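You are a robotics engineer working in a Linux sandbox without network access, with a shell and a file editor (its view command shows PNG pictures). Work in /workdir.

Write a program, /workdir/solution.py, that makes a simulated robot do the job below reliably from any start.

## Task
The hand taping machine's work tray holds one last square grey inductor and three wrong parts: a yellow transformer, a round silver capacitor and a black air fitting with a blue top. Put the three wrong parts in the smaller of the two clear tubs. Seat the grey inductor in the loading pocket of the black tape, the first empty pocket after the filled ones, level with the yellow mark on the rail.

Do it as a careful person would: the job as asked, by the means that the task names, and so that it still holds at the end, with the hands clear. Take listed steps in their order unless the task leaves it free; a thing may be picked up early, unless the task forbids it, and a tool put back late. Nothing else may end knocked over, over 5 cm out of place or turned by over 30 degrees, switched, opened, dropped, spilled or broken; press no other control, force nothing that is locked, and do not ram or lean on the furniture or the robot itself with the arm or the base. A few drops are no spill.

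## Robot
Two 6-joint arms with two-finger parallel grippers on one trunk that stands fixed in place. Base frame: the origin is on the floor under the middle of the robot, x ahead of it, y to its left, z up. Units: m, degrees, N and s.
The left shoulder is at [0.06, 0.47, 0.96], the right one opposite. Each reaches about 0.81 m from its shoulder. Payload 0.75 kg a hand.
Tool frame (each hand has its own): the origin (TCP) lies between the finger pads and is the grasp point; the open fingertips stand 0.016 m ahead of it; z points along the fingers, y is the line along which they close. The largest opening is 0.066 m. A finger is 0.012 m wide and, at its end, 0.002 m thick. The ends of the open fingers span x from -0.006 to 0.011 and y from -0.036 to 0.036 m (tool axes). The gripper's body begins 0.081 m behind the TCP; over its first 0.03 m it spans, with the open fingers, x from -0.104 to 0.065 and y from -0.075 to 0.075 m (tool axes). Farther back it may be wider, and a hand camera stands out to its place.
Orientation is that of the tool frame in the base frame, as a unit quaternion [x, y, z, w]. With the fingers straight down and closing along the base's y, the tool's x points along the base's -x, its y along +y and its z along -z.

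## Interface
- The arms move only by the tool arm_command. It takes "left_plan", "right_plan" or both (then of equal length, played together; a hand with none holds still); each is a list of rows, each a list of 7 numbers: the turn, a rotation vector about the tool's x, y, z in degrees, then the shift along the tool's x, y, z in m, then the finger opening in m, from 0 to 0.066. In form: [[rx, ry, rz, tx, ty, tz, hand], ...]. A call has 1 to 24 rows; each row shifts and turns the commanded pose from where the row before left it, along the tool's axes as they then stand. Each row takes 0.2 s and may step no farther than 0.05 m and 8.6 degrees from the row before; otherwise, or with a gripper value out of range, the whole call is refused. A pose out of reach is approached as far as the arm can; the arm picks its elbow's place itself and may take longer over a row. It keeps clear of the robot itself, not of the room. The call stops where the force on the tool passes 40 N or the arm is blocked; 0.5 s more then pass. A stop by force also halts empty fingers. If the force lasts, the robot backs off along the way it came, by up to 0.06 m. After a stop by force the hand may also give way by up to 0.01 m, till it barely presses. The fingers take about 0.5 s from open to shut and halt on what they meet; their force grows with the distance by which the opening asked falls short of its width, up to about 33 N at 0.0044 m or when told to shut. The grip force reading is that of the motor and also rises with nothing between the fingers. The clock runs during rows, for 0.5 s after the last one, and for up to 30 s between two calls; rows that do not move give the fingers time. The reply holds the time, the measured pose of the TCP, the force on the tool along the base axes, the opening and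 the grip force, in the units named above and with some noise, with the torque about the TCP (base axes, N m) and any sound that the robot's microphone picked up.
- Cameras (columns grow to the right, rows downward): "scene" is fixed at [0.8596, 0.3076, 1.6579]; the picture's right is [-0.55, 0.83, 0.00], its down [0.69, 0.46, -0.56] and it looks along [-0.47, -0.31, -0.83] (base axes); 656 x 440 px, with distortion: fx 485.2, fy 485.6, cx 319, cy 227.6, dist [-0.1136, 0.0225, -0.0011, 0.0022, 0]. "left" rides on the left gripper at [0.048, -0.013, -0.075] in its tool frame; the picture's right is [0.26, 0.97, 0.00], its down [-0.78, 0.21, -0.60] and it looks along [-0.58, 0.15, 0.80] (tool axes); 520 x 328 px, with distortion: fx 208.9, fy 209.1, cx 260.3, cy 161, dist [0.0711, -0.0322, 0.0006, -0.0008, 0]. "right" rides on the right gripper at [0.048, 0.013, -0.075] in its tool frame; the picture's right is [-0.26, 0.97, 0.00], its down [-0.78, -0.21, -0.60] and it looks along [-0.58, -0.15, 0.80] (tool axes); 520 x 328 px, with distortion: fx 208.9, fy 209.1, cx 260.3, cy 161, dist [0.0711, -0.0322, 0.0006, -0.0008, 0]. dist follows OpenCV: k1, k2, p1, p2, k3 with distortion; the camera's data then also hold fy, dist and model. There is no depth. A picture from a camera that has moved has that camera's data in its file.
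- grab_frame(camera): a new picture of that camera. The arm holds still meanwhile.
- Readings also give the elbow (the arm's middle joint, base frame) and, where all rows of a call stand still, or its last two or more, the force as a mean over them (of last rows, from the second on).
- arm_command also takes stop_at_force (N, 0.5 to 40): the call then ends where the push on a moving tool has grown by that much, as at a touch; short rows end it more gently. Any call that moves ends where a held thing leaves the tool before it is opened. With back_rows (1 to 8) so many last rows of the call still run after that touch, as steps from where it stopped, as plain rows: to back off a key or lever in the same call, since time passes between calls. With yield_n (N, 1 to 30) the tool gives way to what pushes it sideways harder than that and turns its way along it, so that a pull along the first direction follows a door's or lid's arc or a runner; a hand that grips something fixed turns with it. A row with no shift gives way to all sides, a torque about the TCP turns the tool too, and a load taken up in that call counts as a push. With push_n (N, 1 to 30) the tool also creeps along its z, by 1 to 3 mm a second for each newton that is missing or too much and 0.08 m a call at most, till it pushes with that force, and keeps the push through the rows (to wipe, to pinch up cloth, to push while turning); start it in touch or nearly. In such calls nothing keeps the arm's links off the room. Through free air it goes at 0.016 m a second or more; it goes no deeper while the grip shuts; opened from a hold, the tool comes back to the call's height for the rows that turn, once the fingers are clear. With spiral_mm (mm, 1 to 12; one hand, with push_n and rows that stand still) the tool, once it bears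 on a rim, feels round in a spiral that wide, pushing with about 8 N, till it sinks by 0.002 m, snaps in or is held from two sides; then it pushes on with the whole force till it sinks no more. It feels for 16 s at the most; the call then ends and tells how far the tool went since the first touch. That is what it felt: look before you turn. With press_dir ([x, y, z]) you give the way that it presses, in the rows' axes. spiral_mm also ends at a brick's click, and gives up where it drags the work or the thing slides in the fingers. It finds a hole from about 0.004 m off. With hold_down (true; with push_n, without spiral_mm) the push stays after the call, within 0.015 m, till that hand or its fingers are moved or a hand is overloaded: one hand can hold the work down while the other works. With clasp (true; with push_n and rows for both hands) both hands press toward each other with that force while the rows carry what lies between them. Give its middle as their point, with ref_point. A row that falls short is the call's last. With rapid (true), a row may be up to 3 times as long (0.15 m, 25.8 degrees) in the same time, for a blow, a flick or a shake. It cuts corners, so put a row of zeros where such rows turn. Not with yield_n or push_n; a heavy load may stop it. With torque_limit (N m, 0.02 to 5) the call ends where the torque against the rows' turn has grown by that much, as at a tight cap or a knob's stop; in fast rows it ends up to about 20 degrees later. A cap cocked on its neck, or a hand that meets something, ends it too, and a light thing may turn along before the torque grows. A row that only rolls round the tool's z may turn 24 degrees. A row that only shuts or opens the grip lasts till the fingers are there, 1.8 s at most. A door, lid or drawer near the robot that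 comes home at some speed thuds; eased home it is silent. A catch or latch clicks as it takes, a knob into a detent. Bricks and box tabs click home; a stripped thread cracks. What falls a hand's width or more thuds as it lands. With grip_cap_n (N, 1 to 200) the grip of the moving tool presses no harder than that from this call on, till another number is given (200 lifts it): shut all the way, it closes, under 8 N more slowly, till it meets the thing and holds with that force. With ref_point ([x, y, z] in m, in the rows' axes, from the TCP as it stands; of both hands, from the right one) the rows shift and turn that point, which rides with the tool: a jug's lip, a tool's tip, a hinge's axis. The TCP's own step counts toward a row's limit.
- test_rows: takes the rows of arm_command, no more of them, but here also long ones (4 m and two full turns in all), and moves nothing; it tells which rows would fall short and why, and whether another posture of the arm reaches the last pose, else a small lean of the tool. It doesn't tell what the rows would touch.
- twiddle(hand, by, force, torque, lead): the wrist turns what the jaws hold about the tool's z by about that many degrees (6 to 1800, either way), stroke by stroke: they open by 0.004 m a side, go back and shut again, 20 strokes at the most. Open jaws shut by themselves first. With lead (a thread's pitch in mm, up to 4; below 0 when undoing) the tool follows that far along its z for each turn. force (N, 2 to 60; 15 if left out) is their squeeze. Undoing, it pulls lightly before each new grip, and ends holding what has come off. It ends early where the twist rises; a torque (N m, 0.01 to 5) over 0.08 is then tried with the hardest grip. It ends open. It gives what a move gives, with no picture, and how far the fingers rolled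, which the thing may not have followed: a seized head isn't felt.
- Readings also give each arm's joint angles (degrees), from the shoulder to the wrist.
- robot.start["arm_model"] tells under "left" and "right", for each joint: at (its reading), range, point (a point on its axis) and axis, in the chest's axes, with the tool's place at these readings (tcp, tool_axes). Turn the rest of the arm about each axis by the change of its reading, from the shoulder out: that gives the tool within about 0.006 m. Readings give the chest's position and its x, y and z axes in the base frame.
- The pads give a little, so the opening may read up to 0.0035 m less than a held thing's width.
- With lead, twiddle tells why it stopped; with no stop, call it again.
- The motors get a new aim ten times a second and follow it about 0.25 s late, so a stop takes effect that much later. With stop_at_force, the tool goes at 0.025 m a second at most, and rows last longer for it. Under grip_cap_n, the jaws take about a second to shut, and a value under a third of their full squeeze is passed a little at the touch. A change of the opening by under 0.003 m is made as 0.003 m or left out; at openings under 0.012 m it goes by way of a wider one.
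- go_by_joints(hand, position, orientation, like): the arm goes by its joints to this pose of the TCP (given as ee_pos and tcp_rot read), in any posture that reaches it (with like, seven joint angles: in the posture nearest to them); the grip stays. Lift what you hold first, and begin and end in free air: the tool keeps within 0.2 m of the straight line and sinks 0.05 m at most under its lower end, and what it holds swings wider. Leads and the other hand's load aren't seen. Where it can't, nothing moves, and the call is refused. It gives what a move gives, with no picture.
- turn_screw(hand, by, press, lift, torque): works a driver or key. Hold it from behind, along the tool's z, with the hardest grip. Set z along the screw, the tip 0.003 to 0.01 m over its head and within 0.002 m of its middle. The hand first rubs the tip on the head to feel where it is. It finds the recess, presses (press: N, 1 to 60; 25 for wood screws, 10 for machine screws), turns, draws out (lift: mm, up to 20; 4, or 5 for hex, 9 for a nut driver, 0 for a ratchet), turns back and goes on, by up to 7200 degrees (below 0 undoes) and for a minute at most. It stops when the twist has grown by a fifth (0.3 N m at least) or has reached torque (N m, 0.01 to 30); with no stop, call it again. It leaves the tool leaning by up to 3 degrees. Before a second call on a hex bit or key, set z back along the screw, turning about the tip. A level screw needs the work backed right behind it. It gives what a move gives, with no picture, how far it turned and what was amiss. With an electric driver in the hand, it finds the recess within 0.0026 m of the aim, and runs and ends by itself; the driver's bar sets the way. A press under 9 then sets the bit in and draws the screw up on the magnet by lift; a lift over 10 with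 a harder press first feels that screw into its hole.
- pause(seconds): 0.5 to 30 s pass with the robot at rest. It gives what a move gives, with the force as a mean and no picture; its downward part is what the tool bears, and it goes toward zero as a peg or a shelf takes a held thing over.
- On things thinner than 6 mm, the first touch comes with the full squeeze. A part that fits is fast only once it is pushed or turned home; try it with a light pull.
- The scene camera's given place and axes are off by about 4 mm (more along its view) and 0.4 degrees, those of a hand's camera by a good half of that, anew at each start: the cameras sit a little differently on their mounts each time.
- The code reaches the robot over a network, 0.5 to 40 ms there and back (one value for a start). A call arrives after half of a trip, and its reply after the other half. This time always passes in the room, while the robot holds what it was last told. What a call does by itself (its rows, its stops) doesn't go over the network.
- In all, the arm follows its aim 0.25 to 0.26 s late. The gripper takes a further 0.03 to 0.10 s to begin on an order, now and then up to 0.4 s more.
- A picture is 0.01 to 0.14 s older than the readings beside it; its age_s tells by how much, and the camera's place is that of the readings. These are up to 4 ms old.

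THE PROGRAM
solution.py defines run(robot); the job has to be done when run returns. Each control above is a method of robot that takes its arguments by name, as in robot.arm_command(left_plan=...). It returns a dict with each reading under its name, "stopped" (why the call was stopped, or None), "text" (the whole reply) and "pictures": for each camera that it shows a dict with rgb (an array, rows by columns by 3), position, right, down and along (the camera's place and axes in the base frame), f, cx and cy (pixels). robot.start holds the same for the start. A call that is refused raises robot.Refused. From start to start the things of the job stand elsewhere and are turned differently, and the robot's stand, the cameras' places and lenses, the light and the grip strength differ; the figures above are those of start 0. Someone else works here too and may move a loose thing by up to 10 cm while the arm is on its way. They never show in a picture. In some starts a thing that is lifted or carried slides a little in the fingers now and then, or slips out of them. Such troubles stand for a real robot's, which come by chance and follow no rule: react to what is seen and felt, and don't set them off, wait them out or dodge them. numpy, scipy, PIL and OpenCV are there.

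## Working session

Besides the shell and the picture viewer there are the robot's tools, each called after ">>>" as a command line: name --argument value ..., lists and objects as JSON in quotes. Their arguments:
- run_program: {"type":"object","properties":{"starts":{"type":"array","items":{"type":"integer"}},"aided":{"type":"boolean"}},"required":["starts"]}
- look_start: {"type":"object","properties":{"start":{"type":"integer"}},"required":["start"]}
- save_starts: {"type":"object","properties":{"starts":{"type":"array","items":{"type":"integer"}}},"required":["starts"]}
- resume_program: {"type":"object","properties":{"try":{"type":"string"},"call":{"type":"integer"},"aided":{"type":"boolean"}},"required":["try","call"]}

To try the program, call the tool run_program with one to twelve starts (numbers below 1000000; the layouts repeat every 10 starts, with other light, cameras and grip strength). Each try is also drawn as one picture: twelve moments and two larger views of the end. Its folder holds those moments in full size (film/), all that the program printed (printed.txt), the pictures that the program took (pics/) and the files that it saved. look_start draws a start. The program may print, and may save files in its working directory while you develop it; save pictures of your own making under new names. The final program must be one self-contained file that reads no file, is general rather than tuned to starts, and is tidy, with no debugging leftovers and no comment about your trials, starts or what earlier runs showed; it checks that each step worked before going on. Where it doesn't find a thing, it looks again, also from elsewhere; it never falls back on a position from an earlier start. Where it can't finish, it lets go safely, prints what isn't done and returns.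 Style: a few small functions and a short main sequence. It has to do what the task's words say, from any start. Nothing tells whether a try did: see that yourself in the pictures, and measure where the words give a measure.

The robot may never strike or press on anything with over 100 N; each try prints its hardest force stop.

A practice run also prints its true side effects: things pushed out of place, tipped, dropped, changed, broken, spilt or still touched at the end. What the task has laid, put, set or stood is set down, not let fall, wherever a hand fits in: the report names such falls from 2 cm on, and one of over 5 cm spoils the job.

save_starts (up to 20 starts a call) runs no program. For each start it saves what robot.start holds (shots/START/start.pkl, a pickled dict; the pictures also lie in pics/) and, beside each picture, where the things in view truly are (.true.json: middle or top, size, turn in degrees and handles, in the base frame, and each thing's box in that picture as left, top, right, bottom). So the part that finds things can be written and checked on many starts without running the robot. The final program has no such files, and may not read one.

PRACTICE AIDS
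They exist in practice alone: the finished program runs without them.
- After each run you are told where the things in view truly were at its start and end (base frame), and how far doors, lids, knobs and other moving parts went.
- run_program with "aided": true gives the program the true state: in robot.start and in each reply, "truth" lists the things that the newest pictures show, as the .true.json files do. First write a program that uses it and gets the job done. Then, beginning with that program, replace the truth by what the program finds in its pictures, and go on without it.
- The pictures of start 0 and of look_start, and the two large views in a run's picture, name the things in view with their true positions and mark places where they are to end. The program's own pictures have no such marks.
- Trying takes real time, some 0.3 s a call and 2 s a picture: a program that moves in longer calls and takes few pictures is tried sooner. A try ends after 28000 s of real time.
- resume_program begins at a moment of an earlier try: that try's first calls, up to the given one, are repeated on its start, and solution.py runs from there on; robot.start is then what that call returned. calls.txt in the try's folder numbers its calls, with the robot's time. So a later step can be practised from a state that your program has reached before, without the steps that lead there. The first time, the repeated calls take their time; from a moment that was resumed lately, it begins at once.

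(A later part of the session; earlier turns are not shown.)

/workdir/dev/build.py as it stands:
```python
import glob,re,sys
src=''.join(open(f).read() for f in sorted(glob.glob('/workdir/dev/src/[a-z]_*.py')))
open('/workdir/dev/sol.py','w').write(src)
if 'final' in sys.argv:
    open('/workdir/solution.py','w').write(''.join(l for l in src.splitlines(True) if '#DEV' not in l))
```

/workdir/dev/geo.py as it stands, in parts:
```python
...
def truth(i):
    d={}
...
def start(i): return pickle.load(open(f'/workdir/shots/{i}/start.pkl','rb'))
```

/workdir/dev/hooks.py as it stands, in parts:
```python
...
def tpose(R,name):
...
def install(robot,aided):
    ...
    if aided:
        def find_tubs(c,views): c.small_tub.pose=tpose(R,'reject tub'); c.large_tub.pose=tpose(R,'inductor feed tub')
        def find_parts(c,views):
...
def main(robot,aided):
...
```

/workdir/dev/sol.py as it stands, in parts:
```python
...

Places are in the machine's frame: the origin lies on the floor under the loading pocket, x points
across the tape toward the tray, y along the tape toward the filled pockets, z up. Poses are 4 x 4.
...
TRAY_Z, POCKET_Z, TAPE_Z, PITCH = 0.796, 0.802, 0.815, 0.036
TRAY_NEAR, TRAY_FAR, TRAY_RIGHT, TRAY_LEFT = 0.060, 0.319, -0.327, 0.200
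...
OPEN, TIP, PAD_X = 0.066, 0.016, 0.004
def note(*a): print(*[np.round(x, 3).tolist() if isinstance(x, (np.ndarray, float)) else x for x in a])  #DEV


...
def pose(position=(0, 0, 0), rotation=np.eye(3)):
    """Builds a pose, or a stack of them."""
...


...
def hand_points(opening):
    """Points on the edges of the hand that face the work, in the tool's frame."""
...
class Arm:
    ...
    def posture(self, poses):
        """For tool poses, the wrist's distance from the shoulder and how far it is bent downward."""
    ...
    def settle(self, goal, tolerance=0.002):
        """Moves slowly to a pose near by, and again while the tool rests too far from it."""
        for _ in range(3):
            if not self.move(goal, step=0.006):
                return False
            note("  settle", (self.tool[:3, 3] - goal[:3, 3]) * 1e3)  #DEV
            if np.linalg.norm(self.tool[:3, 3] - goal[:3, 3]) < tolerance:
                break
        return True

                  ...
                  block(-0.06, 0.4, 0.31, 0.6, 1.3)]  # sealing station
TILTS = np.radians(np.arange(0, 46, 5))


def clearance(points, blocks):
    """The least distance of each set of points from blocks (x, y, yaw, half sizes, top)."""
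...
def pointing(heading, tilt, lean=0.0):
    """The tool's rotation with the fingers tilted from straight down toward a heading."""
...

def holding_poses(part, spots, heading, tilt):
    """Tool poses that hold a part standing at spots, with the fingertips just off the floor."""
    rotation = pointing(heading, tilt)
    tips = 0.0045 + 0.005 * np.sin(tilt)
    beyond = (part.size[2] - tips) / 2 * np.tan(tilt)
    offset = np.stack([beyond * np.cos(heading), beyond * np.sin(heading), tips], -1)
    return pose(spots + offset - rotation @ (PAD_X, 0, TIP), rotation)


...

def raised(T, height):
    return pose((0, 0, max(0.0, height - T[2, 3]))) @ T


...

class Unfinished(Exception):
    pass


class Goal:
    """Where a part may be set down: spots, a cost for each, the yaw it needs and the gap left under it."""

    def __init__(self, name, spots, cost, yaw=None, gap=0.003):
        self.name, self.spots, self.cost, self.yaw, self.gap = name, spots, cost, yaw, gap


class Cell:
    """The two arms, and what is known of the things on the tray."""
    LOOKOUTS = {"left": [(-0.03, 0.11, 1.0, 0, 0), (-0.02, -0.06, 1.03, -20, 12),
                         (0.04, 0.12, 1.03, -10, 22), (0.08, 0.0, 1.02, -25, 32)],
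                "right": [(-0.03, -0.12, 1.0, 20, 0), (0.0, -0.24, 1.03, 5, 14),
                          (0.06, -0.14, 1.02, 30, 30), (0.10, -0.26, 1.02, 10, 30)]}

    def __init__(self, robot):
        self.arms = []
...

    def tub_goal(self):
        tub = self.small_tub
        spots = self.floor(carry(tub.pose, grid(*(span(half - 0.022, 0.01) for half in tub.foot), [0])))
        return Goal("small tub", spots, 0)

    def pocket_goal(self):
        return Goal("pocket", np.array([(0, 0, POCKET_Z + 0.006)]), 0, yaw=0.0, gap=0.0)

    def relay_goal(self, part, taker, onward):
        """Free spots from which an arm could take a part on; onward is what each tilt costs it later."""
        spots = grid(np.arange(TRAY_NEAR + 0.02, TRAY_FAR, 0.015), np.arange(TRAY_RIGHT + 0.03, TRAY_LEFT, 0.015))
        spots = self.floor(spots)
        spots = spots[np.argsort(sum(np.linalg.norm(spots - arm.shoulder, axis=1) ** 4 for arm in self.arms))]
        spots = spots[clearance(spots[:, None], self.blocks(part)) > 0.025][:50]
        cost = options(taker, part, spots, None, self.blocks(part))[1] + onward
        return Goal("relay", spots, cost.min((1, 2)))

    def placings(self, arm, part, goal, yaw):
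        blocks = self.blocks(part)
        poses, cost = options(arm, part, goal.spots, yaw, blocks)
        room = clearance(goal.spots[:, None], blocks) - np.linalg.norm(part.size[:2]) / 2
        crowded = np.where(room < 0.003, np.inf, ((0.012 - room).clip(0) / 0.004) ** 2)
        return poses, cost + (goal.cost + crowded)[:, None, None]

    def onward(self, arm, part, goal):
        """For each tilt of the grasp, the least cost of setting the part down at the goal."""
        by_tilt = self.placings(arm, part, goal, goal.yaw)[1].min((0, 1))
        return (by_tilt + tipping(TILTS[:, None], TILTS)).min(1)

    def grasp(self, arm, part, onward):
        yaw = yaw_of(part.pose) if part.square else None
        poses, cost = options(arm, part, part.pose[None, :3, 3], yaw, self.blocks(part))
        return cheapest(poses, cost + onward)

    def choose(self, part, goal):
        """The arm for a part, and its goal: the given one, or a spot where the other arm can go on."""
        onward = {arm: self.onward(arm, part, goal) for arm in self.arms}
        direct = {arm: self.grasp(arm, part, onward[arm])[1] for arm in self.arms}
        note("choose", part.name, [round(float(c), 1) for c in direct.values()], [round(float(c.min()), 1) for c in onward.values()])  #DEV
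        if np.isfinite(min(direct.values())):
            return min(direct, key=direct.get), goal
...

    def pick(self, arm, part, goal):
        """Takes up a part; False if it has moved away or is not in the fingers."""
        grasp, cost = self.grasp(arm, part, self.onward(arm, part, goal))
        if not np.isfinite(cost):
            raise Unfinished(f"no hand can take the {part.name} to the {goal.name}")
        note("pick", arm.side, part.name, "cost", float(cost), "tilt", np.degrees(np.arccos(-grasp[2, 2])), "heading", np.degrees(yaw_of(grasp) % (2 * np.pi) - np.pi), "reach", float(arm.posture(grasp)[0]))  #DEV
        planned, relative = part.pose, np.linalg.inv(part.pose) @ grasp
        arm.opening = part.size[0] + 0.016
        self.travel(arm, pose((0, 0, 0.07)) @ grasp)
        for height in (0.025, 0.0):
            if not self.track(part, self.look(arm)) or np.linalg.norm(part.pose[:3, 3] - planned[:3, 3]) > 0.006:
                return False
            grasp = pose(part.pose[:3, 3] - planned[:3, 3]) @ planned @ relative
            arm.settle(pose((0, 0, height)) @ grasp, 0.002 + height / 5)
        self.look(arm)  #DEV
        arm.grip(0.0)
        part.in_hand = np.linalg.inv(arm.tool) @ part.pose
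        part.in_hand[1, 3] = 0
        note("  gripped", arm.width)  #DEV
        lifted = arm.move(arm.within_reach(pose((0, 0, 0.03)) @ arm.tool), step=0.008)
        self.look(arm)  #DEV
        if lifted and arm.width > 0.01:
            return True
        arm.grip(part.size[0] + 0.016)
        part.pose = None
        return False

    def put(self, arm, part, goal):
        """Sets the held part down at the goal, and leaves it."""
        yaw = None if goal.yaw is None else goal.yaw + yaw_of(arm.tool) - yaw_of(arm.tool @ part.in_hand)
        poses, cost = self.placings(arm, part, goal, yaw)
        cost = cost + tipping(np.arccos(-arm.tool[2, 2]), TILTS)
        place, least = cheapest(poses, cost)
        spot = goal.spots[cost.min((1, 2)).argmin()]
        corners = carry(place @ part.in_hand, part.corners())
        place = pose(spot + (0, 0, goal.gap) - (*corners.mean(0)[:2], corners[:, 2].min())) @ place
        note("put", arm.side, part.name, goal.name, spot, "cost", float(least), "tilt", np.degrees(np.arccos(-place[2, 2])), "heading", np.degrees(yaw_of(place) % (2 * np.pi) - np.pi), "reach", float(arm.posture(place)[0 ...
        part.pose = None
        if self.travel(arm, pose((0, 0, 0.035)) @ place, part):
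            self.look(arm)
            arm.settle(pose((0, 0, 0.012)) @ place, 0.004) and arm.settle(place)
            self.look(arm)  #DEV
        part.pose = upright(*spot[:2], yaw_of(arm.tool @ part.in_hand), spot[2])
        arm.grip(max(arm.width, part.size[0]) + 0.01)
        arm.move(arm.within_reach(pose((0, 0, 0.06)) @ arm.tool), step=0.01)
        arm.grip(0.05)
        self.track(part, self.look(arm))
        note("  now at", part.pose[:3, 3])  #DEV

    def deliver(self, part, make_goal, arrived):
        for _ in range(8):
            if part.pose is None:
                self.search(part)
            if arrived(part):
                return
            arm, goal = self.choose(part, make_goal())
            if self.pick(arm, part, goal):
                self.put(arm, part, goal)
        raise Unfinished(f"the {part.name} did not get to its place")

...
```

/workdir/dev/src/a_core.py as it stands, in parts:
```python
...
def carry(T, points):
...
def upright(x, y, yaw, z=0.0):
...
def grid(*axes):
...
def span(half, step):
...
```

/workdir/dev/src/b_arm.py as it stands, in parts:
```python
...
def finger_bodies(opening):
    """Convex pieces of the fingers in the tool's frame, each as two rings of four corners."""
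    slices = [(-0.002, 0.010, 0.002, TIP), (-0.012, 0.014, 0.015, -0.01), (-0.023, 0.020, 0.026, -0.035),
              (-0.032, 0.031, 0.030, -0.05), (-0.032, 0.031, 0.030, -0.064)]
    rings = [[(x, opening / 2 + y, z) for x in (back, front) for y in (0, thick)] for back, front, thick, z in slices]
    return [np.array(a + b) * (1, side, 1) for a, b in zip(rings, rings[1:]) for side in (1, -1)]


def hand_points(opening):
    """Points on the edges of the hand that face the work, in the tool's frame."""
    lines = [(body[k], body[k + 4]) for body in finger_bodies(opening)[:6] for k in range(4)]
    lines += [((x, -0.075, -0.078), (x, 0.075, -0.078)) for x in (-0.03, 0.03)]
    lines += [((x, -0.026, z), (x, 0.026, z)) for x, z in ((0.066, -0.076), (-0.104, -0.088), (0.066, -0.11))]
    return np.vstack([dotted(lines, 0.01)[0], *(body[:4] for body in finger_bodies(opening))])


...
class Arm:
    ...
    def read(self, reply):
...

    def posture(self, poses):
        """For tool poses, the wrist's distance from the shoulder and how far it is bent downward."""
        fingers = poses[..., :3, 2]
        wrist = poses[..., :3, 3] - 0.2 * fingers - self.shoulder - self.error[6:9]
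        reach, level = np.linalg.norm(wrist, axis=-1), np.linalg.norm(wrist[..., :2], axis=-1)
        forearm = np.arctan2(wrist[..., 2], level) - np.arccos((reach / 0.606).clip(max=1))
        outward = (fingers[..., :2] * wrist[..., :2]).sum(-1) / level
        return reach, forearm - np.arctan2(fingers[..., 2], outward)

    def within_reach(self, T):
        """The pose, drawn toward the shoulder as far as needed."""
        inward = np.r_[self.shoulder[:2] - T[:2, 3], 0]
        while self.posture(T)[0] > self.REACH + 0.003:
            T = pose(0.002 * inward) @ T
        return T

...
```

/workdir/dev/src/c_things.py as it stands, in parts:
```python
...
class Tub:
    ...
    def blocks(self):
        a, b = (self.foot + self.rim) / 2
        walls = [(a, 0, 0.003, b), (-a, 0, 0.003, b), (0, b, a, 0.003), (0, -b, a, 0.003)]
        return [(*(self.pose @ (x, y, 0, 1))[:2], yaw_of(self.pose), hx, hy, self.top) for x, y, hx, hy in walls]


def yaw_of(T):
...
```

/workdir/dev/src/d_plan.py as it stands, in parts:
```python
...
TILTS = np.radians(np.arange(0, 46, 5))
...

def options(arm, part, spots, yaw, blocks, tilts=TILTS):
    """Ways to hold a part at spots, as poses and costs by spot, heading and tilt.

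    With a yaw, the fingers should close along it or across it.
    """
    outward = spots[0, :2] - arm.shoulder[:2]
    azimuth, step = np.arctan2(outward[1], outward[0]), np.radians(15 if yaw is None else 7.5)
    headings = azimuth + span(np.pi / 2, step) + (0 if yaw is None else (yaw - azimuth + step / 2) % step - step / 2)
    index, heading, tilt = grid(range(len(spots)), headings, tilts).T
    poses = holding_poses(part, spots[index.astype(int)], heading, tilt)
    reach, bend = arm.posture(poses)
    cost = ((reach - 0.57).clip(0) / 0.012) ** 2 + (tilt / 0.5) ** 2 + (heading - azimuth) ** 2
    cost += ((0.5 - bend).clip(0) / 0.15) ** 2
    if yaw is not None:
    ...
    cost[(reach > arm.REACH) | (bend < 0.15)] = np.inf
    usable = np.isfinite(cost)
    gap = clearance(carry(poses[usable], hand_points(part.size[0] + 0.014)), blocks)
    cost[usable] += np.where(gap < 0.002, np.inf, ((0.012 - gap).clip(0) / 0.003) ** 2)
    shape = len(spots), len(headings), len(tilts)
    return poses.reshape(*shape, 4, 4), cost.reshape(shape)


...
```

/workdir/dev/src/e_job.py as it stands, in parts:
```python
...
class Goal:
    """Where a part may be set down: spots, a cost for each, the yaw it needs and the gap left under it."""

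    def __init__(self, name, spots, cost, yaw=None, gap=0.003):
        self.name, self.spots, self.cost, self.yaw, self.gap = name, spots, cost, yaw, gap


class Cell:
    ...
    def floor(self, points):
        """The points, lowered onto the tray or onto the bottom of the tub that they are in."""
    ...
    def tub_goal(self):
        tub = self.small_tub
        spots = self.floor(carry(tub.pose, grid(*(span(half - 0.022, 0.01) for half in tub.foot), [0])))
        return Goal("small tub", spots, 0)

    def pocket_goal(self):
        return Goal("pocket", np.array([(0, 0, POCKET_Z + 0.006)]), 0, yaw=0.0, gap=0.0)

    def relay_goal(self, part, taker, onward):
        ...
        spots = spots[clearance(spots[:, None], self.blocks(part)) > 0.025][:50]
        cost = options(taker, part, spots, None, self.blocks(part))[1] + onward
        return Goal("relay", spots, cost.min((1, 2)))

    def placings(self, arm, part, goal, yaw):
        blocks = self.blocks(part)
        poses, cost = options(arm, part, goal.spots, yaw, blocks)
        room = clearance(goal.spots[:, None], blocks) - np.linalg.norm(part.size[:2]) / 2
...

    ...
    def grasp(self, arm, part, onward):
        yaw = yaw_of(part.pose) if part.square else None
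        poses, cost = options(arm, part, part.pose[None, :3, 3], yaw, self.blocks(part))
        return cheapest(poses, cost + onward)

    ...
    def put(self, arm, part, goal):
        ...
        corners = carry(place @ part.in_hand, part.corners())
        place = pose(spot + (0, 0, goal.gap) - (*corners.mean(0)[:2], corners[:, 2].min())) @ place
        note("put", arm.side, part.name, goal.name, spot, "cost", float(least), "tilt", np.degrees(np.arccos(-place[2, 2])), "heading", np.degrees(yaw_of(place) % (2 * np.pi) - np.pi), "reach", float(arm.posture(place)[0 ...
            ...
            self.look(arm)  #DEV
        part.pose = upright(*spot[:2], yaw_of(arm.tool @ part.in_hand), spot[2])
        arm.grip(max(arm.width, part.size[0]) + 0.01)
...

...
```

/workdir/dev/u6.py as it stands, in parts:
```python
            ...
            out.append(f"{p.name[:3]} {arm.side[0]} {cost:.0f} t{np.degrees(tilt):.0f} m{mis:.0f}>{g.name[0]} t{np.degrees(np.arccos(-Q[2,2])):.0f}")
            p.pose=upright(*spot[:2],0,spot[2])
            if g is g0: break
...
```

View /tmp/m.png

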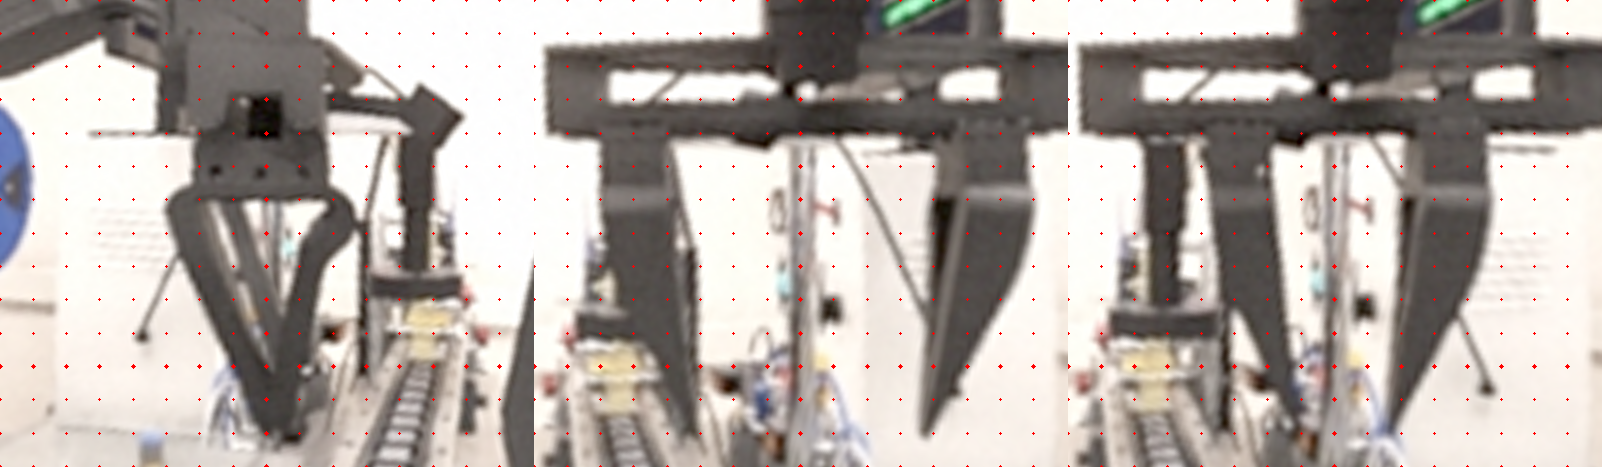

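```bash
cd /workdir/dev/src; python3 - <<'E'
def sub(f,*pairs):
    s=open(f).read()
    for a,b in zip(pairs[::2],pairs[1::2]):
        assert a in s,(f,a); s=s.replace(a,b)
    open(f,'w').write(s)
open('../ed.py','w').write('''def sub(f,*pairs):
    f='/workdir/dev/src/'+f; s=open(f).read()
    for a,b in zip(pairs[::2],pairs[1::2]):
        assert a in s,(f,a); s=s.replace(a,b)
    open(f,'w').write(s)
def between(f,a,b,new):
    f='/workdir/dev/src/'+f; s=open(f).read(); i=s.index(a); j=len(s) if b is None else s.index(b,i+1)
    open(f,'w').write(s[:i]+new+s[j:])
''')
sub('b_arm.py','''    slices = [(-0.002, 0.010, 0.002, TIP), (-0.012, 0.014, 0.015, -0.01), (-0.023, 0.020, 0.026, -0.035),
              (-0.032, 0.031, 0.030, -0.05), (-0.032, 0.031, 0.030, -0.064)]''','''    slices = [(-0.002, 0.010, 0.002, TIP), (-0.013, 0.016, 0.014, -0.01), (-0.023, 0.023, 0.023, -0.034),
              (-0.031, 0.029, 0.026, -0.05), (-0.031, 0.029, 0.026, -0.062)]''',
'''    lines += [((x, -0.075, -0.078), (x, 0.075, -0.078)) for x in (-0.03, 0.03)]
    lines += [((x, -0.026, z), (x, 0.026, z)) for x, z in ((0.066, -0.076), (-0.104, -0.088), (0.066, -0.11))]''',
'''    lines += [((x, -0.08, -0.075), (x, 0.08, -0.075)) for x in (-0.024, 0.024)]
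    lines += [((x, -0.025, z), (x, 0.025, z)) for x, z in ((0.053, -0.071), (0.065, -0.082), (-0.104, -0.088))]''')
sub('c_things.py','''        a, b = (self.foot + self.rim) / 2
        walls = [(a, 0, 0.003, b), (-a, 0, 0.003, b), (0, b, a, 0.003), (0, -b, a, 0.003)]''','''        a, b = self.rim - 0.0005
        walls = [(a, 0, 0.002, b), (-a, 0, 0.002, b), (0, b, a, 0.002), (0, -b, a, 0.002)]''')
sub('d_plan.py','def options(arm, part, spots, yaw, blocks, tilts=TILTS):','def options(arm, part, spots, yaw, blocks, play):','headings, tilts).T','headings, TILTS).T','len(tilts)','len(TILTS)','part.size[0] + 0.014','part.size[0] + play',
"    With a yaw, the fingers should close along it or across it.\n","    With a yaw, the fingers should close along it or across it. They open by play more than the part.\n",
"np.where(gap < 0.002, np.inf, ((0.012 - gap).clip(0) / 0.003) ** 2)","np.where(gap < 0.003, np.inf, ((0.011 - gap).clip(0) / 0.002) ** 2)")
sub('e_job.py','''spots, a cost for each, the yaw it needs and the gap left under it."""

    def __init__(self, name, spots, cost, yaw=None, gap=0.003):
        self.name, self.spots, self.cost, self.yaw, self.gap = name, spots, cost, yaw, gap''','''spots for its underside, a cost for each, and the yaw it needs."""

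    def __init__(self, name, spots, cost, yaw=None):
        self.name, self.spots, self.cost, self.yaw = name, spots, cost, yaw''',
'''        spots = self.floor(carry(tub.pose, grid(*(span(half - 0.022, 0.01) for half in tub.foot), [0])))
        return Goal("small tub", spots, 0)''','''        spots = grid(span(0.052, 0.008), span(0.032, 0.008), (0.003, 0.008, 0.013, 0.028))
        return Goal("small tub", carry(tub.pose, spots + (0, 0, 0.004)), (spots[:, 2] / 0.004) ** 2)''',
", 0, yaw=0.0, gap=0.0)",", 0, yaw=0.0)",
"options(taker, part, spots, None, self.blocks(part))[1]","options(taker, part, spots, None, self.blocks(part), 0.016)[1]",
'Goal("relay", spots, cost','Goal("relay", spots + (0, 0, 0.002), cost',
"goal.spots, yaw, blocks)","goal.spots, yaw, blocks, 0.006)",
"yaw, self.blocks(part))\n        return cheapest","yaw, self.blocks(part), 0.016)\n        return cheapest",
"spot + (0, 0, goal.gap) -","spot -",
"upright(*spot[:2], yaw_of(arm.tool @ part.in_hand), spot[2])","upright(*spot[:2], yaw_of(arm.tool @ part.in_hand), self.floor(spot[None])[0, 2])")
E
cd ..; python3 build.py; sed -i "s/p.pose=upright(\*spot\[:2\],0,spot\[2\])/p.pose=upright(*spot[:2],yaw_of(Q),c.floor(spot[None])[0,2]); out[-1]+=f' g{(spot[2]-p.pose[2,3])*1e3:.0f}'/" u6.py; python3 u6.py 2>/dev/null
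```

```text
0 tra r 16 t40 m0>s t45 g8 | cap r 19 t40 m0>s t45 g3 | air l 33 t25 m0>r t25 g2 | air r 30 t40 m0>s t45 g8 | ind l 9 t25 m8>p t25 g12 3s
1 tra r 60 t40 m0>s t45 g28 | cap r 63 t30 m0>s t35 g28 | air l 75 t15 m0>r t15 g2 | air r 73 t40 m0>s t45 g28 | ind l 11 t25 m8>p t25 g12 2s
2 tra r 5 t25 m0>s t25 g3 | cap r 6 t25 m0>s t30 g3 | air l 16 t30 m0>r t30 g2 | air r 14 t25 m0>s t25 g8 | ind l 11 t25 m8>p t25 g12 7s
3 tra r 63 t30 m0>s t40 g28 | cap r 74 t40 m0>s t45 g28 | air l 75 t15 m0>r t15 g2 | air r 74 t40 m0>s t40 g28 | ind l 11 t25 m8>p t25 g12 2s
4 tra r 8 t30 m0>s t35 g3 | cap r 13 t25 m0>s t30 g8 | air l 19 t30 m0>r t30 g2 | air r 15 t40 m0>s t45 g8 | ind l 11 t25 m8>p t25 g12 4s
5 tra r 5 t25 m0>s t25 g3 | cap r 9 t35 m0>s t40 g3 | air l 22 t30 m0>r t30 g2 | air r 19 t15 m0>s t15 g13 | ind l 12 t40 m15>p t35 g12 6s
6 tra r 13 t35 m0>s t40 g3 | cap r 18 t40 m0>s t45 g3 | air l 59 t10 m0>r t15 g2 | air r 56 t25 m0>s t30 g28 | ind l 12 t40 m15>p t35 g12 3s
7 tra r 8 t40 m0>s t40 g3 | cap r 19 t40 m0>s t45 g3 | air l 55 t20 m0>r t20 g2 | air r 53 t25 m0>s t25 g28 | ind l 11 t25 m8>p t25 g12 4s
8 tra r 8 t35 m0>s t40 g3 | cap r 19 t40 m0>s t45 g3 | air l 66 t20 m0>r t30 g2 | air r 55 t30 m0>s t30 g28 | ind l 19 t45 m23>p t40 g12 3s
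9 tra r 10 t40 m0>s t40 g3 | cap r 31 t35 m0>s t35 g13 | air l 56 t15 m0>r t15 g2 | air r 54 t35 m0>s t35 g28 | ind l 12 t40 m15>p t35 g12 3s
```

```bash
cd /workdir/dev; cat > u9.py <<'E'
from sol import *
import geo,hooks,time,sol
class Fk:
    def __init__(s,st): s.start=st
for i in (0,1,3,6,7,8,9):
    st=geo.start(i); T=geo.truth(i); R=Fk(st); R.truth=T; P=T['loading pocket']['top']
    sol.locate_machine=lambda v: upright(P[0],P[1],0)
    c=Cell(R); tub=c.small_tub; tub.pose=hooks.tpose(R,'reject tub'); c.large_tub.pose=hooks.tpose(R,'inductor feed tub'); arm=c.arms[1]; part=c.parts[1]
    o=[]
    for leans in ([0],[-20,-10,0,10,20]):
      for gap in (.003,.01,.017):
        sp=carry(tub.pose,grid(span(.06,.006),span(.036,.006),[gap+.004]))
        k,h,t,l=grid(range(len(sp)),np.radians(np.arange(-20,100,7.5)),np.radians(np.arange(15,51,2.5)),np.radians(leans)).T; k=k.astype(int)
        P0=holding_poses(part,sp[k],h,t); tip=carry(P0,np.array([[PAD_X,0,TIP]]))[:,0]; Rr=pointing(h,t,l); Ps=pose(tip-Rr@(PAD_X,0,TIP),Rr)
        reach,b=arm.posture(Ps); ok=(reach<.594)&(reach>.575); g=np.zeros(len(k)); g[ok]=clearance(carry(Ps[ok],hand_points(.026)),c.blocks())
        j=g.argmax(); o.append(f"{g[j]*1e3:.0f}mm t{np.degrees(t[j]):.0f} l{np.degrees(l[j]):.0f} n{len(set(k[g>.004]))}")
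    print(i,' | '.join(o))
E
python3 u9.py
```

```text
0 8mm t42 l0 n10 | 9mm t48 l0 n30 | 12mm t50 l0 n60 | 8mm t42 l0 n32 | 11mm t25 l20 n81 | 14mm t28 l20 n115
1 2mm t48 l0 n0 | 5mm t50 l0 n3 | 5mm t50 l0 n3 | 4mm t50 l20 n2 | 6mm t45 l10 n12 | 10mm t38 l20 n27
3 1mm t45 l0 n0 | 1mm t50 l0 n0 | 1mm t50 l0 n0 | 5mm t50 l20 n1 | 6mm t38 l20 n3 | 8mm t40 l20 n20
6 10mm t38 l0 n23 | 11mm t45 l0 n33 | 13mm t50 l0 n52 | 10mm t30 l10 n55 | 13mm t25 l20 n84 | 15mm t28 l20 n132
7 11mm t38 l0 n29 | 11mm t45 l0 n46 | 13mm t50 l0 n70 | 11mm t38 l0 n74 | 13mm t30 l10 n104 | 16mm t22 l20 n138
8 12mm t38 l0 n27 | 12mm t38 l0 n38 | 13mm t48 l0 n54 | 12mm t38 l0 n64 | 14mm t35 l10 n90 | 15mm t28 l20 n132
9 12mm t38 l0 n24 | 12mm t38 l0 n36 | 14mm t38 l0 n56 | 12mm t38 l0 n63 | 14mm t35 l10 n94 | 16mm t25 l20 n133
```

```bash
cd /workdir/dev; python3 - <<'E'
from ed import *
between('d_plan.py','def holding_poses','def raised','''def tilt_of(T):
    return np.arctan2(-T[2, 0], -T[2, 2])


class Goal:
    """Where a part is to stand: spots for its underside with a cost each, and the yaw it needs."""

    def __init__(self, name, spots, cost=0.0, yaw=None, leans=(0,)):
        self.name, self.spots, self.yaw, self.leans = name, np.reshape(spots, (-1, 3)), yaw, np.radians(leans)
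        self.cost = cost + np.zeros(len(self.spots))


def best_hold(arm, part, goal, blocks, play, tilts=(0, np.inf)):
    """The cheapest way to hold a part at a goal: its cost, the tool's pose and the spot.

    The fingers open by play more than the part; the hand's tilt had best lie between the two tilts.
    """
    outward, step = goal.spots[0, :2] - arm.shoulder[:2], np.radians(7.5)
    azimuth, yaw = np.arctan2(outward[1], outward[0]), goal.yaw or 0.0
    headings = yaw + step * round((azimuth - yaw) / step) + span(10 * step, step)
    heading, tilt, lean = grid(headings, np.radians(np.arange(0, 51, 3.3)), goal.leans).T
    awkward = (tilt / 0.5) ** 2 + (heading - azimuth) ** 2 + (lean / 0.12) ** 2
    awkward += ((tilt - tilt.clip(*tilts)) / 0.12) ** 2
    if goal.yaw is not None:
        awkward += (((heading - yaw + np.pi / 4) % (np.pi / 2) - np.pi / 4) / 0.12) ** 2

    tips = 0.0045 + 0.005 * np.sin(tilt)
    beyond = (part.size[2] - tips) / 2 * np.tan(tilt)
    rotation = pointing(heading, tilt, lean)
    offset = np.c_[beyond * np.cos(heading), beyond * np.sin(heading), tips] - rotation @ (PAD_X, 0, TIP)
    reach, bend = arm.posture(goal.spots[:, None] + offset, rotation[:, :, 2])
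    cost = goal.cost[:, None] + awkward + ((reach - 0.57).clip(0) / 0.012) ** 2 + ((0.5 - bend).clip(0) / 0.15) ** 2
    spots, ways = np.nonzero((reach < arm.REACH) & (bend > 0.15) & np.isfinite(cost))

    best, hand, order = (np.inf, None, None), hand_points(part.size[0] + play), cost[spots, ways].argsort()
    for k in range(0, len(order), 400):
        spot, way = spots[order[k:k + 400]], ways[order[k:k + 400]]
        if cost[spot[0], way[0]] >= best[0]:
            break
        poses = pose(goal.spots[spot] + offset[way], rotation[way])
        gap = clearance(carry(poses, hand[::5]), blocks)
        gap[gap > 0.003] = clearance(carry(poses[gap > 0.003], hand), blocks)
        total = cost[spot, way] + np.where(gap > 0.003, ((0.011 - gap).clip(0) / 0.002) ** 2, np.inf)
        if total.min() < best[0]:
            best = total.min(), poses[total.argmin()], goal.spots[spot[total.argmin()]]
    return best


''')
sub('d_plan.py',"TILTS = np.radians(np.arange(0, 46, 5))\n","")
between('b_arm.py','    def posture','    def within_reach','''    def posture(self, position, fingers):
        """For places and directions of the tool, the wrist's distance from the shoulder and its downward bend."""
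        wrist = position - 0.2 * fingers - self.shoulder - self.error[6:9]
        reach, level = np.linalg.norm(wrist, axis=-1), np.linalg.norm(wrist[..., :2], axis=-1)
        forearm = np.arctan2(wrist[..., 2], level) - np.arccos((reach / 0.606).clip(max=1))
        outward = (fingers[..., :2] * wrist[..., :2]).sum(-1) / level
        return reach, forearm - np.arctan2(fingers[..., 2], outward)

''')
sub('b_arm.py',"self.posture(T)[0]","self.posture(T[:3, 3], T[:3, 2])[0]")
between('e_job.py','class Goal','class Cell','')
between('e_job.py','    def tub_goal','    def pick','''    def tub_goal(self):
        spots = grid(span(0.056, 0.007), span(0.035, 0.007), (0.003, 0.009, 0.015, 0.028))
        return Goal("small tub", carry(self.small_tub.pose, spots + (0, 0, 0.004)), (spots[:, 2] / 0.004) ** 2,
                    leans=(-20, -10, 0, 10, 20))

    def pocket_goal(self):
        return Goal("pocket", (0, 0, POCKET_Z + 0.005), yaw=0.0)

    def relay_goal(self, part, taker):
        """Free spots within reach of both arms, each with what it costs the taker to go on from it."""
        blocks = self.blocks(part)
        spots = self.floor(grid(np.arange(TRAY_NEAR + 0.02, TRAY_FAR, 0.015),
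                                np.arange(TRAY_RIGHT + 0.03, TRAY_LEFT, 0.015)))
        spots = spots[np.argsort(sum(np.linalg.norm(spots - arm.shoulder, axis=1) ** 4 for arm in self.arms))]
        spots = spots[clearance(spots[:, None], blocks) > 0.025][:50]
        cost = [best_hold(taker, part, Goal("relay", spot), blocks, 0.016)[0] for spot in spots]
        return Goal("relay", spots + (0, 0, 0.002), np.array(cost))

    def placing(self, arm, part, goal, tilts=(0, np.inf), turned=0.0):
        """The best way to set a part down, which is turned so far against the hand."""
        blocks = self.blocks(part)
        room = clearance(goal.spots[:, None], blocks) - 0.013
        crowded = np.where(room > 0, ((0.008 - room).clip(0) / 0.004) ** 2, np.inf)
        yaw = None if goal.yaw is None else goal.yaw - turned
        return best_hold(arm, part, Goal(goal.name, goal.spots, goal.cost + crowded, yaw, np.degrees(goal.leans)),
                         blocks, 0.006, tilts)

    def grasping(self, arm, part, least_tilt=0.0):
        here = Goal(part.name, part.pose[:3, 3], yaw=yaw_of(part.pose) if part.square else None)
        return best_hold(arm, part, here, self.blocks(part), 0.016, (least_tilt, np.inf))

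    def choose(self, part, goal):
        """The arm for a part, its grasp, and the goal: the given one, or a spot where the other arm goes on."""
        arms = sorted(self.arms, key=lambda arm: self.grasping(arm, part)[0])
        for arm in arms:
            if self.grasping(arm, part)[1] is not None:
                place = self.placing(arm, part, goal)[1]
                if place is not None:
                    return arm, self.grasping(arm, part, tilt_of(place))[1], goal
        relay = self.relay_goal(part, arms[1])
        place = self.placing(arms[0], part, relay)[1]
        grasp = None if place is None else self.grasping(arms[0], part, tilt_of(place))[1]
        if grasp is None:
            raise Unfinished(f"no hand can take the {part.name} to the {goal.name}")
        return arms[0], grasp, relay

''')
between('e_job.py','    def pick','        planned, relative','''    def pick(self, arm, part, grasp):
        """Takes up a part; False if it has moved away or is not in the fingers."""
        note("pick", arm.side, part.name, describe(arm, grasp))  #DEV
''')
between('e_job.py','        yaw = None if goal.yaw is None else goal.yaw + yaw_of(arm.tool)','        corners = carry','''        tilt, turned = tilt_of(arm.tool), yaw_of(arm.tool @ part.in_hand) - yaw_of(arm.tool)
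        least, place, spot = self.placing(arm, part, goal, (tilt, tilt), turned)
''')
between('e_job.py','        note("put"','        part.pose = None\n        if self.travel','''        note("put", arm.side, part.name, goal.name, spot, "cost", float(least), describe(arm, place))  #DEV
''')
sub('e_job.py','''            arm, goal = self.choose(part, make_goal())
            if self.pick(arm, part, goal):''','''            arm, grasp, goal = self.choose(part, make_goal())
            if self.pick(arm, part, grasp):''',
'class Unfinished','''def describe(arm, T): return "h%.0f t%.0f l%.0f r%.3f" % (*(Rotation.from_matrix(T[:3, :3] @ np.diag([-1, 1, -1])).as_euler("ZYX", degrees=True) * (1, -1, 1)), arm.posture(T[:3, 3], T[:3, 2])[0])  #DEV
class Unfinished''')
E
python3 build.py; cat > u6.py <<'E'
from sol import *
import geo,hooks,time,sol
class Fk:
    Refused=Exception
    def __init__(s,st): s.start=st
for i in range(10):
    st=geo.start(i); T=geo.truth(i); R=Fk(st); R.truth=T; P=T['loading pocket']['top']
    sol.locate_machine=lambda v: upright(P[0],P[1],0)
    c=Cell(R); c.small_tub.pose=hooks.tpose(R,'reject tub'); c.large_tub.pose=hooks.tpose(R,'inductor feed tub')
    for p in c.parts: p.pose=hooks.tpose(R,p.name)
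    t=time.time(); out=[]
    for p in c.parts:
        for leg in range(3):
            g0=c.pocket_goal() if p.name=='inductor' else c.tub_goal()
            arm,G,g=c.choose(p,g0); tilt=tilt_of(G); l,Q,spot=c.placing(arm,p,g,(tilt,tilt))
            p.pose=upright(*spot[:2],yaw_of(Q),c.floor(spot[None])[0,2])
            out.append(f"{p.name[:3]} {arm.side[0]} {describe(arm,G)[:-10]}>{g.name[0]} {l:.0f} {describe(arm,Q)[:-7]} g{(spot[2]-p.pose[2,3])*1e3:.0f}")
            if g is g0: break
    print(i,' | '.join(out),f'{time.time()-t:.0f}s')
E
python3 u6.py
```

```text
0 tra r h8 t40>s 10 h-7 t43 l0 g3 | cap r h105 t43 >s 14 h53 t46 l0 g9 | air l h-82 t20 >r 1 h-52 t20 l0 g2 | air r h30 t30>s 19 h68 t33 l-10 g9 | ind l h-76 t26 >p 1 h0 t26 l-0 g11 5s
1 tra r h17 t46>s 20 h15 t50 l0 g9 | cap r h0 t36>s 35 h15 t36 l20 g9 | air l h-7 t33>s 65 h-7 t36 l-20 g28 | ind l h-69 t43>p 4 h0 t36 l0 g11 4s
2 tra r h-37 t26>s 2 h0 t26 l0 g3 | cap r h0 t36>s 5 h0 t40 l0 g3 | air l h-52 t30>r 1 h-52 t30 l0 g2 | air r h45 t13>s 7 h-7 t13 l0 g3 | ind l h-69 t40>p 3 h0 t36 l0 g11 2s
3 tra r h47 t33>s 30 h-15 t43 l20 g3 | cap r h75 t40>s 59 h15 t43 l10 g28 | air l h23 t17>r 1 h-52 t16 l-0 g2 | air r h15 t36>s 61 h8 t40 l10 g28 | ind l h-69 t43>p 4 h0 t36 l0 g11 5s
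4 tra r h-3 t36 >s 4 h75 t40 l0 g3 | cap r h0 t36>s 8 h75 t40 l-10 g3 | air l h30 t30>r 1 h-52 t30 l0 g2 | air r h45 t16>s 12 h75 t16 l-10 g3 | ind l h-69 t40>p 3 h0 t36 l0 g11 3s
5 tra r h-3 t30>s 2 h0 t30 l0 g3 | cap r h-7 t36>s 4 h68 t40 l0 g3 | air l h-52 t30>r 1 h-52 t30 l0 g2 | air r h38 t26 >s 9 h90 t26 l-10 g3 | ind l h-69 t40>p 3 h0 t36 l0 g11 2s
6 tra r h39 t33>s 7 h0 t40 l0 g3 | cap r h0 t43>s 16 h8 t46 l-0 g9 | air l h8 t23 >r 1 h-52 t23 l0 g2 | air r h45 t23 >s 21 h0 t23 l10 g9 | ind l h-69 t43>p 3 h0 t36 l0 g11 4s
7 tra r h9 t36 >s 5 h0 t40 l0 g3 | cap r h0 t40>s 12 h0 t43 l10 g3 | air l h-82 t16>r 1 h-52 t16 l-0 g2 | air r h45 t23>s 19 h0 t23 l10 g9 | ind l h-69 t40>p 3 h0 t33 l0 g11 4s
8 tra r h70 t36 >s 5 h0 t40 l0 g3 | cap r h-7 t40>s 12 h0 t43 l10 g3 | air l h-60 t23 >r 5 h-45 t33 l0 g2 | air r h30 t30>s 23 h8 t30 l20 g9 | ind l h-69 t50>p 6 h0 t40 l0 g11 4s
9 tra r h119 t36>s 5 h0 t40 l0 g3 | cap r h98 t40>s 12 h0 t43 l10 g3 | air l h15 t20 >r 1 h-52 t20 l0 g2 | air r h30 t30>s 22 h8 t30 l20 g9 | ind l h-69 t43>p 3 h0 t36 l0 g11 4s
```

```bash
cd /workdir; cat > solution.py <<'E'
import sys; sys.path.insert(0,'/workdir/dev')
import hooks
def run(robot): hooks.main(robot,True)
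E
sed -i 's/note("  gripped", arm.width)/note("  gripped", round(arm.width * 1e3, 1))/; s/note("  settle", (self.tool\[:3, 3\] - goal\[:3, 3\]) \* 1e3)/note("  settle", ((self.tool[:3, 3] - goal[:3, 3]) * 1e3).round(1))/' dev/src/*.py; sed -i 's/^def note(\*a): print(\(.*\))  #DEV/def note(*a): print(\1, file=open("notes.txt", "a"))  #DEV/' dev/src/a_core.py; python3 dev/build.py; grep -n "def note" dev/sol.py
```

```text
17:def note(*a): print(*[np.round(x, 3).tolist() if isinstance(x, (np.ndarray, float)) else x for x in a], file=open("notes.txt", "a"))  #DEV
```

>>> run_program --starts '[5,1,8]' --aided true

```text
start 5: the program ran to its end; ended at 224 s after 126 calls; force stops 0; side effects: none; picture: runs/007_start5/film.png
truly, at the start (base frame, m): transformer middle [0.519, -0.078, 0.803], turned 87.0 degrees; far hand taper reject tub middle [0.605, -0.115, 0.826], turned -93.0 degrees; capacitor middle [0.521, -0.188, 0.804], turned -78.0 degrees; air fitting middle [0.539, 0.251, 0.807], turned 79.0 degrees; inductor middle [0.549, 0.052, 0.807], turned -84.0 degrees; far hand taper loading pocket top [0.39, 0.11, 0.802], turned -90.0 degrees; far hand taper feed button middle [0.308, -0.06, 0.778], slid to -0.0 (shut 0.0, open 0.004); inductor feed tub middle [0.52, 0.11, 0.818], turned -86.0 degrees
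truly, at the end (base frame, m): transformer middle [0.617, -0.129, 0.807], turned 88.0 degrees; far hand taper reject tub middle [0.605, -0.115, 0.826], turned -93.0 degrees; capacitor middle [0.618, -0.069, 0.808], turned -6.0 degrees; air fitting middle [0.606, -0.101, 0.811], turned 169.0 degrees; inductor middle [0.385, 0.11, 0.809], turned 7.0 degrees; far hand taper loading pocket top [0.39, 0.11, 0.802], turned -90.0 degrees; narrow carrier tape reel middle [0.459, -0.63, 0.828], turned 90.0 degrees; far hand taper supply spindle middle [0.468, -0.63, 0.83], turned to -0.1 degrees (shut 0.0, open 360.0); far hand taper feed button middle [0.308, -0.06, 0.778], slid to -0.0 (shut 0.0, open 0.004); inductor feed tub middle [0.52, 0.11, 0.818], turned -86.0 degrees
truly, parts that move: far hand taper feed button slides from 0 (shut) to 4 (open) mm: -0 at the start, -0 to -0 on the way, -0 at the end; far hand taper supply spindle turns from 0 (shut) to 360 (open) degrees: -0.1 at the start, -0.1 to -0.1 on the way, -0.1 at the end; far hand taper sealing head slides from 0 (shut) to 11 (open) mm: -0 at the start, -0 to -0 on the way, -0 at the end; far hand taper power switch turns from -25 (shut) to 25 (open) degrees: 25 at the start, 25 to 25 on the way, 25 at the end; far hand taper heat dial turns from 0 (shut) to 210 (open) degrees: 140 at the start, 140 to 140 on the way, 140 at the end

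start 1: the program ran to its end; ended at 175 s after 101 calls; force stops 1, the hardest at 40 N; side effects: none; picture: runs/007_start1/film.png
truly, at the start (base frame, m): transformer middle [0.501, 0.029, 0.803], turned 107.0 degrees; far hand taper reject tub middle [0.62, -0.007, 0.826], turned -177.0 degrees; capacitor middle [0.473, -0.1, 0.804], turned 108.0 degrees; air fitting middle [0.582, 0.326, 0.807], turned -136.0 degrees; inductor middle [0.579, 0.122, 0.807], turned -84.0 degrees; far hand taper loading pocket top [0.39, 0.16, 0.802], turned -90.0 degrees; far hand taper feed button middle [0.308, -0.01, 0.778], slid to -0.0 (shut 0.0, open 0.004); inductor feed tub middle [0.55, 0.18, 0.818], turned -86.0 degrees
truly, at the end (base frame, m): transformer middle [0.603, 0.003, 0.807], turned 96.0 degrees; far hand taper reject tub middle [0.604, -0.004, 0.826], turned -173.0 degrees; capacitor middle [0.576, -0.007, 0.808], turned -83.0 degrees; air fitting middle [0.63, -0.023, 0.809], turned 58.0 degrees; inductor middle [0.39, 0.157, 0.809], turned 13.0 degrees; far hand taper loading pocket top [0.39, 0.16, 0.802], turned -90.0 degrees; narrow carrier tape reel middle [0.459, -0.58, 0.828], turned 90.0 degrees; far hand taper supply spindle middle [0.468, -0.58, 0.83], turned to -0.1 degrees (shut 0.0, open 360.0); inductor feed tub middle [0.55, 0.18, 0.818], turned -86.0 degrees; far hand taper feed button middle [0.308, -0.01, 0.778], slid to -0.0 (shut 0.0, open 0.004)
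truly, parts that move: far hand taper feed button slides from 0 (shut) to 4 (open) mm: -0 at the start, -0 to -0 on the way, -0 at the end; far hand taper supply spindle turns from 0 (shut) to 360 (open) degrees: -0.1 at the start, -0.1 to -0.1 on the way, -0.1 at the end; far hand taper sealing head slides from 0 (shut) to 11 (open) mm: -0 at the start, -0 to -0 on the way, -0 at the end; far hand taper power switch turns from -25 (shut) to 25 (open) degrees: 25 at the start, 25 to 25 on the way, 25 at the end; far hand taper heat dial turns from 0 (shut) to 210 (open) degrees: 140 at the start, 140 to 140 on the way, 140 at the end

start 8: the program ran to its end; ended at 234 s after 128 calls; force stops 0; side effects: none; picture: runs/007_start8/film.png
truly, at the start (base frame, m): transformer middle [0.537, -0.078, 0.803], turned 70.0 degrees; far hand taper reject tub middle [0.671, -0.14, 0.826], turned 84.0 degrees; capacitor middle [0.58, -0.183, 0.804], turned -56.0 degrees; air fitting middle [0.618, 0.224, 0.807], turned 21.0 degrees; inductor middle [0.629, 0.034, 0.807], turned -84.0 degrees; far hand taper loading pocket top [0.44, 0.06, 0.802], turned -90.0 degrees; far hand taper feed button middle [0.358, -0.11, 0.778], slid to -0.0 (shut 0.0, open 0.004); inductor feed tub middle [0.6, 0.093, 0.818], turned -86.0 degrees
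truly, at the end (base frame, m): transformer middle [0.685, -0.164, 0.807], turned -3.0 degrees; far hand taper reject tub middle [0.671, -0.14, 0.826], turned 84.0 degrees; capacitor middle [0.702, -0.104, 0.808], turned 22.0 degrees; air fitting middle [0.703, -0.126, 0.808], turned -49.0 degrees; inductor middle [0.436, 0.059, 0.809], turned 3.0 degrees; far hand taper loading pocket top [0.44, 0.06, 0.802], turned -90.0 degrees; far hand taper sealing head middle [0.44, 0.56, 0.834], slid to -0.0 (shut 0.0, open 0.011); far hand taper feed button middle [0.358, -0.11, 0.778], slid to -0.0 (shut 0.0, open 0.004); far hand taper power switch middle [0.627, 0.56, 0.975], turned to 25.0 degrees (shut -25.0, open 25.0); far hand taper heat dial middle [0.629, 0.55, 0.885], turned to 140.0 degrees (shut 0.0, open 210.0)
truly, parts that move: far hand taper feed button slides from 0 (shut) to 4 (open) mm: -0 at the start, -0 to -0 on the way, -0 at the end; far hand taper sealing head slides from 0 (shut) to 11 (open) mm: -0 at the start, -0 to -0 on the way, -0 at the end; far hand taper power switch turns from -25 (shut) to 25 (open) degrees: 25 at the start, 25 to 25 on the way, 25 at the end; far hand taper heat dial turns from 0 (shut) to 210 (open) degrees: 140 at the start, 140 to 140 on the way, 140 at the end; far hand taper emergency stop button slides from 0 (shut) to 12 (open) mm: 0 at the start, 0 to 0 on the way, 0 at the end
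```

```bash
cd /workdir; cat > dev/show.sh <<'E'
#!/bin/bash
for r in "$@"; do echo "== $r"; cut -c1-170 /workdir/runs/$r/notes.txt | tr '\n' '~' | sed 's/~  / /g; s/settle //g; s/, /,/g' | tr '~' '\n'; done
E
chmod +x dev/show.sh; dev/show.sh 007_start5 007_start1 007_start8
```

```text
== 007_start5
left calibrated [-0.083,0.405,-0.292,0.774,0.479,-2.353] [2.886,6.239,2.579,-1.462,-0.468,1.2] [(593,-30),(726,6),(616,43),(635,-66),(579,17),(587,79
right calibrated [0.012,0.268,0.121,0.044,-1.162,-0.269] [-2.058,1.984,3.489,2.049,2.917,-1.333] [(513,2),(513,2),(513,2),(395,-21),(416,22),(513,2),
pick right transformer h-3 t30 l0 r0.538 [1.8,1.8,0.6] [-0.8,0.1,1.2] gripped 20.9
put right transformer small tub [0.228,-0.24,0.803] cost 2.193 h0 t30 l0 r0.573 [-0.4,0.9,0.5] [-0.4,0.2,-0.4] now at [0.227,-0.239,0.8]
pick right capacitor h-7 t36 l0 r0.456 [1.6,-1.7,0.6] [-0.2,1.2,1.2] gripped 15.1
put right capacitor small tub [0.231,-0.184,0.803] cost 4.289 h68 t40 l0 r0.583 [-0.6,1.2,-0.6] [-0.2,1.8,0.8] now at [0.228,-0.179,0.8]
pick left air fitting h-60 t30 l0 r0.450 [-0.7,0.0,0.2] [1.7,1.8,0.6] [0.0,-0.7,-1.5] gripped 16.4
put left air fitting relay [0.08,-0.162,0.798] cost 1.511 h-30 t30 l-0 r0.575 [-1.5,0.3,-2.9] [0.7,1.0,-0.6] now at [0.079,-0.163,0.796]
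pick right air fitting h30 t26 l0 r0.504 [0.6,0.2,0.3] [-1.1,1.6,-0.0] gripped 16.2
put right air fitting small tub [0.216,-0.211,0.803] cost 10.873 h98 t26 l-10 r0.594 [0.8,1.3,3.9] [2.0,-0.5,0.7] [-0.5,1.2,2.8] [-0.1,-1.4,-2.2] [-0.0,-0.7,-4.7] now at [0.216,-0.211,0.8]
pick left inductor h-69 t40 l0 r0.532 [1.4,0.2,-0.9] [1.9,0.3,-0.6] gripped 16.9
put left inductor pocket [0.0,0.0,0.807] cost 5.162 h8 t33 l0 r0.437 [-0.8,-0.6,-1.0] [0.2,0.5,-0.8] now at [-0.005,0.0,0.802]
== 007_start1
left calibrated [0.198,0.329,0.246,0.063,0.485,2.124] [1.971,10.197,4.457,1.896,1.719,-2.418] [(743,10),(624,-26),(652,-62),(632,47),(603,82),(632,47
right calibrated [-0.955,0.305,-0.381,2.766,-1.421,-1.416] [-8.778,5.372,0.9,-0.971,0.516,3.639] [(532,5),(532,5),(532,5),(532,5),(448,27),(445,46),
pick right transformer h17 t46 l0 r0.550 [-0.1,-0.6,-1.1] [0.2,-0.8,0.5] gripped 20.9
put right transformer small tub [0.223,-0.16,0.803] cost 28.014 h-15 t50 l20 r0.593 [0.6,-1.4,0.1] [3.0,0.6,11.5] [3.2,1.4,10.1] [1.4,0.9,9.4] now at [0.213,-0.157,0.8]
pick right capacitor h23 t30 l0 r0.468 [-0.4,-0.7,0.4] [-0.0,-0.5,0.0] gripped 15.6
put right capacitor small tub [0.185,-0.16,0.815] cost 35.659 h15 t33 l10 r0.591 [0.1,-0.7,-2.5] [-1.1,2.4,2.1] [0.3,-1.8,-5.2] [-0.9,-0.4,-0.1] now at [0.186,-0.167,0.799]
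pick left air fitting h-7 t33 l0 r0.430 [0.4,-0.3,0.5] [-1.8,0.0,0.7] gripped 16.3
put left air fitting small tub [0.203,-0.187,0.809] cost 33.956 h-75 t43 l10 r0.591 [-0.9,0.7,-1.8] [0.1,-1.3,5.5] [-0.5,0.7,-3.4] [0.3,-0.1,0.3]
STOPPED stopped in row 2 (left hand): the force on the tool passed its limit at 40 N (the readings are from after the stop); the commanded pose is now the measured one [0 now at [0.24,-0.183,0.795]
pick left inductor h-69 t43 l0 r0.513 [-1.9,1.5,1.3] [-1.4,1.0,0.5] gripped 17.1
put left inductor pocket [0.0,0.0,0.807] cost 5.628 h8 t36 l-0 r0.388 [-1.2,0.4,0.2] [-0.3,-0.1,0.7] now at [0.0,-0.003,0.802]
== 007_start8
left calibrated [0.795,0.167,-0.038,-1.679,-0.013,6.982] [6.206,-8.377,2.328,-0.631,-0.165,-0.955] [(756,-8),(668,27),(709,-45),(710,-81),(628,63),(66
right calibrated [-0.719,-0.147,0.793,2.484,-3.555,0.901] [-4.648,-12.941,2.268,0.792,1.393,-2.144] [(524,-13),(524,-13),(524,-13),(415,60),(424,24),(
pick right transformer h70 t36 l-0 r0.525 [0.7,-0.4,0.3] [-1.5,0.3,-1.1] gripped 17.0
put right transformer small tub [0.25,-0.223,0.803] cost 7.202 h0 t40 l0 r0.593 [0.6,0.7,2.5] [0.7,0.1,-1.3] now at [0.245,-0.224,0.8]
pick right capacitor h-15 t43 l0 r0.511 [-0.3,-0.0,0.1] [-0.6,-0.0,-0.0] gripped 15.5
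put right capacitor small tub [0.255,-0.174,0.809] cost 19.833 h0 t46 l10 r0.591 [-0.9,-1.0,-0.3] [0.1,0.9,-0.4] now at [0.262,-0.164,0.8]
pick left air fitting h-60 t23 l-0 r0.549 [2.9,-0.4,-0.1] [1.8,0.2,5.7] [-0.1,-1.0,3.5] [-0.7,-1.2,-0.9] gripped 16.3
put left air fitting relay [0.08,-0.102,0.798] cost 4.864 h-45 t33 l0 r0.578 [-1.1,-1.6,0.2] [-0.2,0.4,-0.7] now at [0.081,-0.104,0.796]
pick right air fitting h0 t43 l0 r0.543 [-0.4,0.4,-0.1] [0.6,-1.8,-1.4] [0.1,2.1,0.8] [0.3,-2.4,-2.9] gripped 16.3
put right air fitting small tub [0.253,-0.195,0.809] cost 22.068 h8 t46 l0 r0.590 [-1.1,-0.1,-2.2] [0.6,0.6,-1.4] now at [0.263,-0.186,0.796]
pick left inductor h-69 t50 l0 r0.586 [-0.6,-0.3,-0.5] [1.8,0.0,-0.6] gripped 17.0
put left inductor pocket [0.0,0.0,0.807] cost 7.654 h7 t40 l0 r0.495 [-1.0,1.1,-2.5] [-0.3,-0.2,-0.3] now at [-0.004,-0.001,0.802]
```

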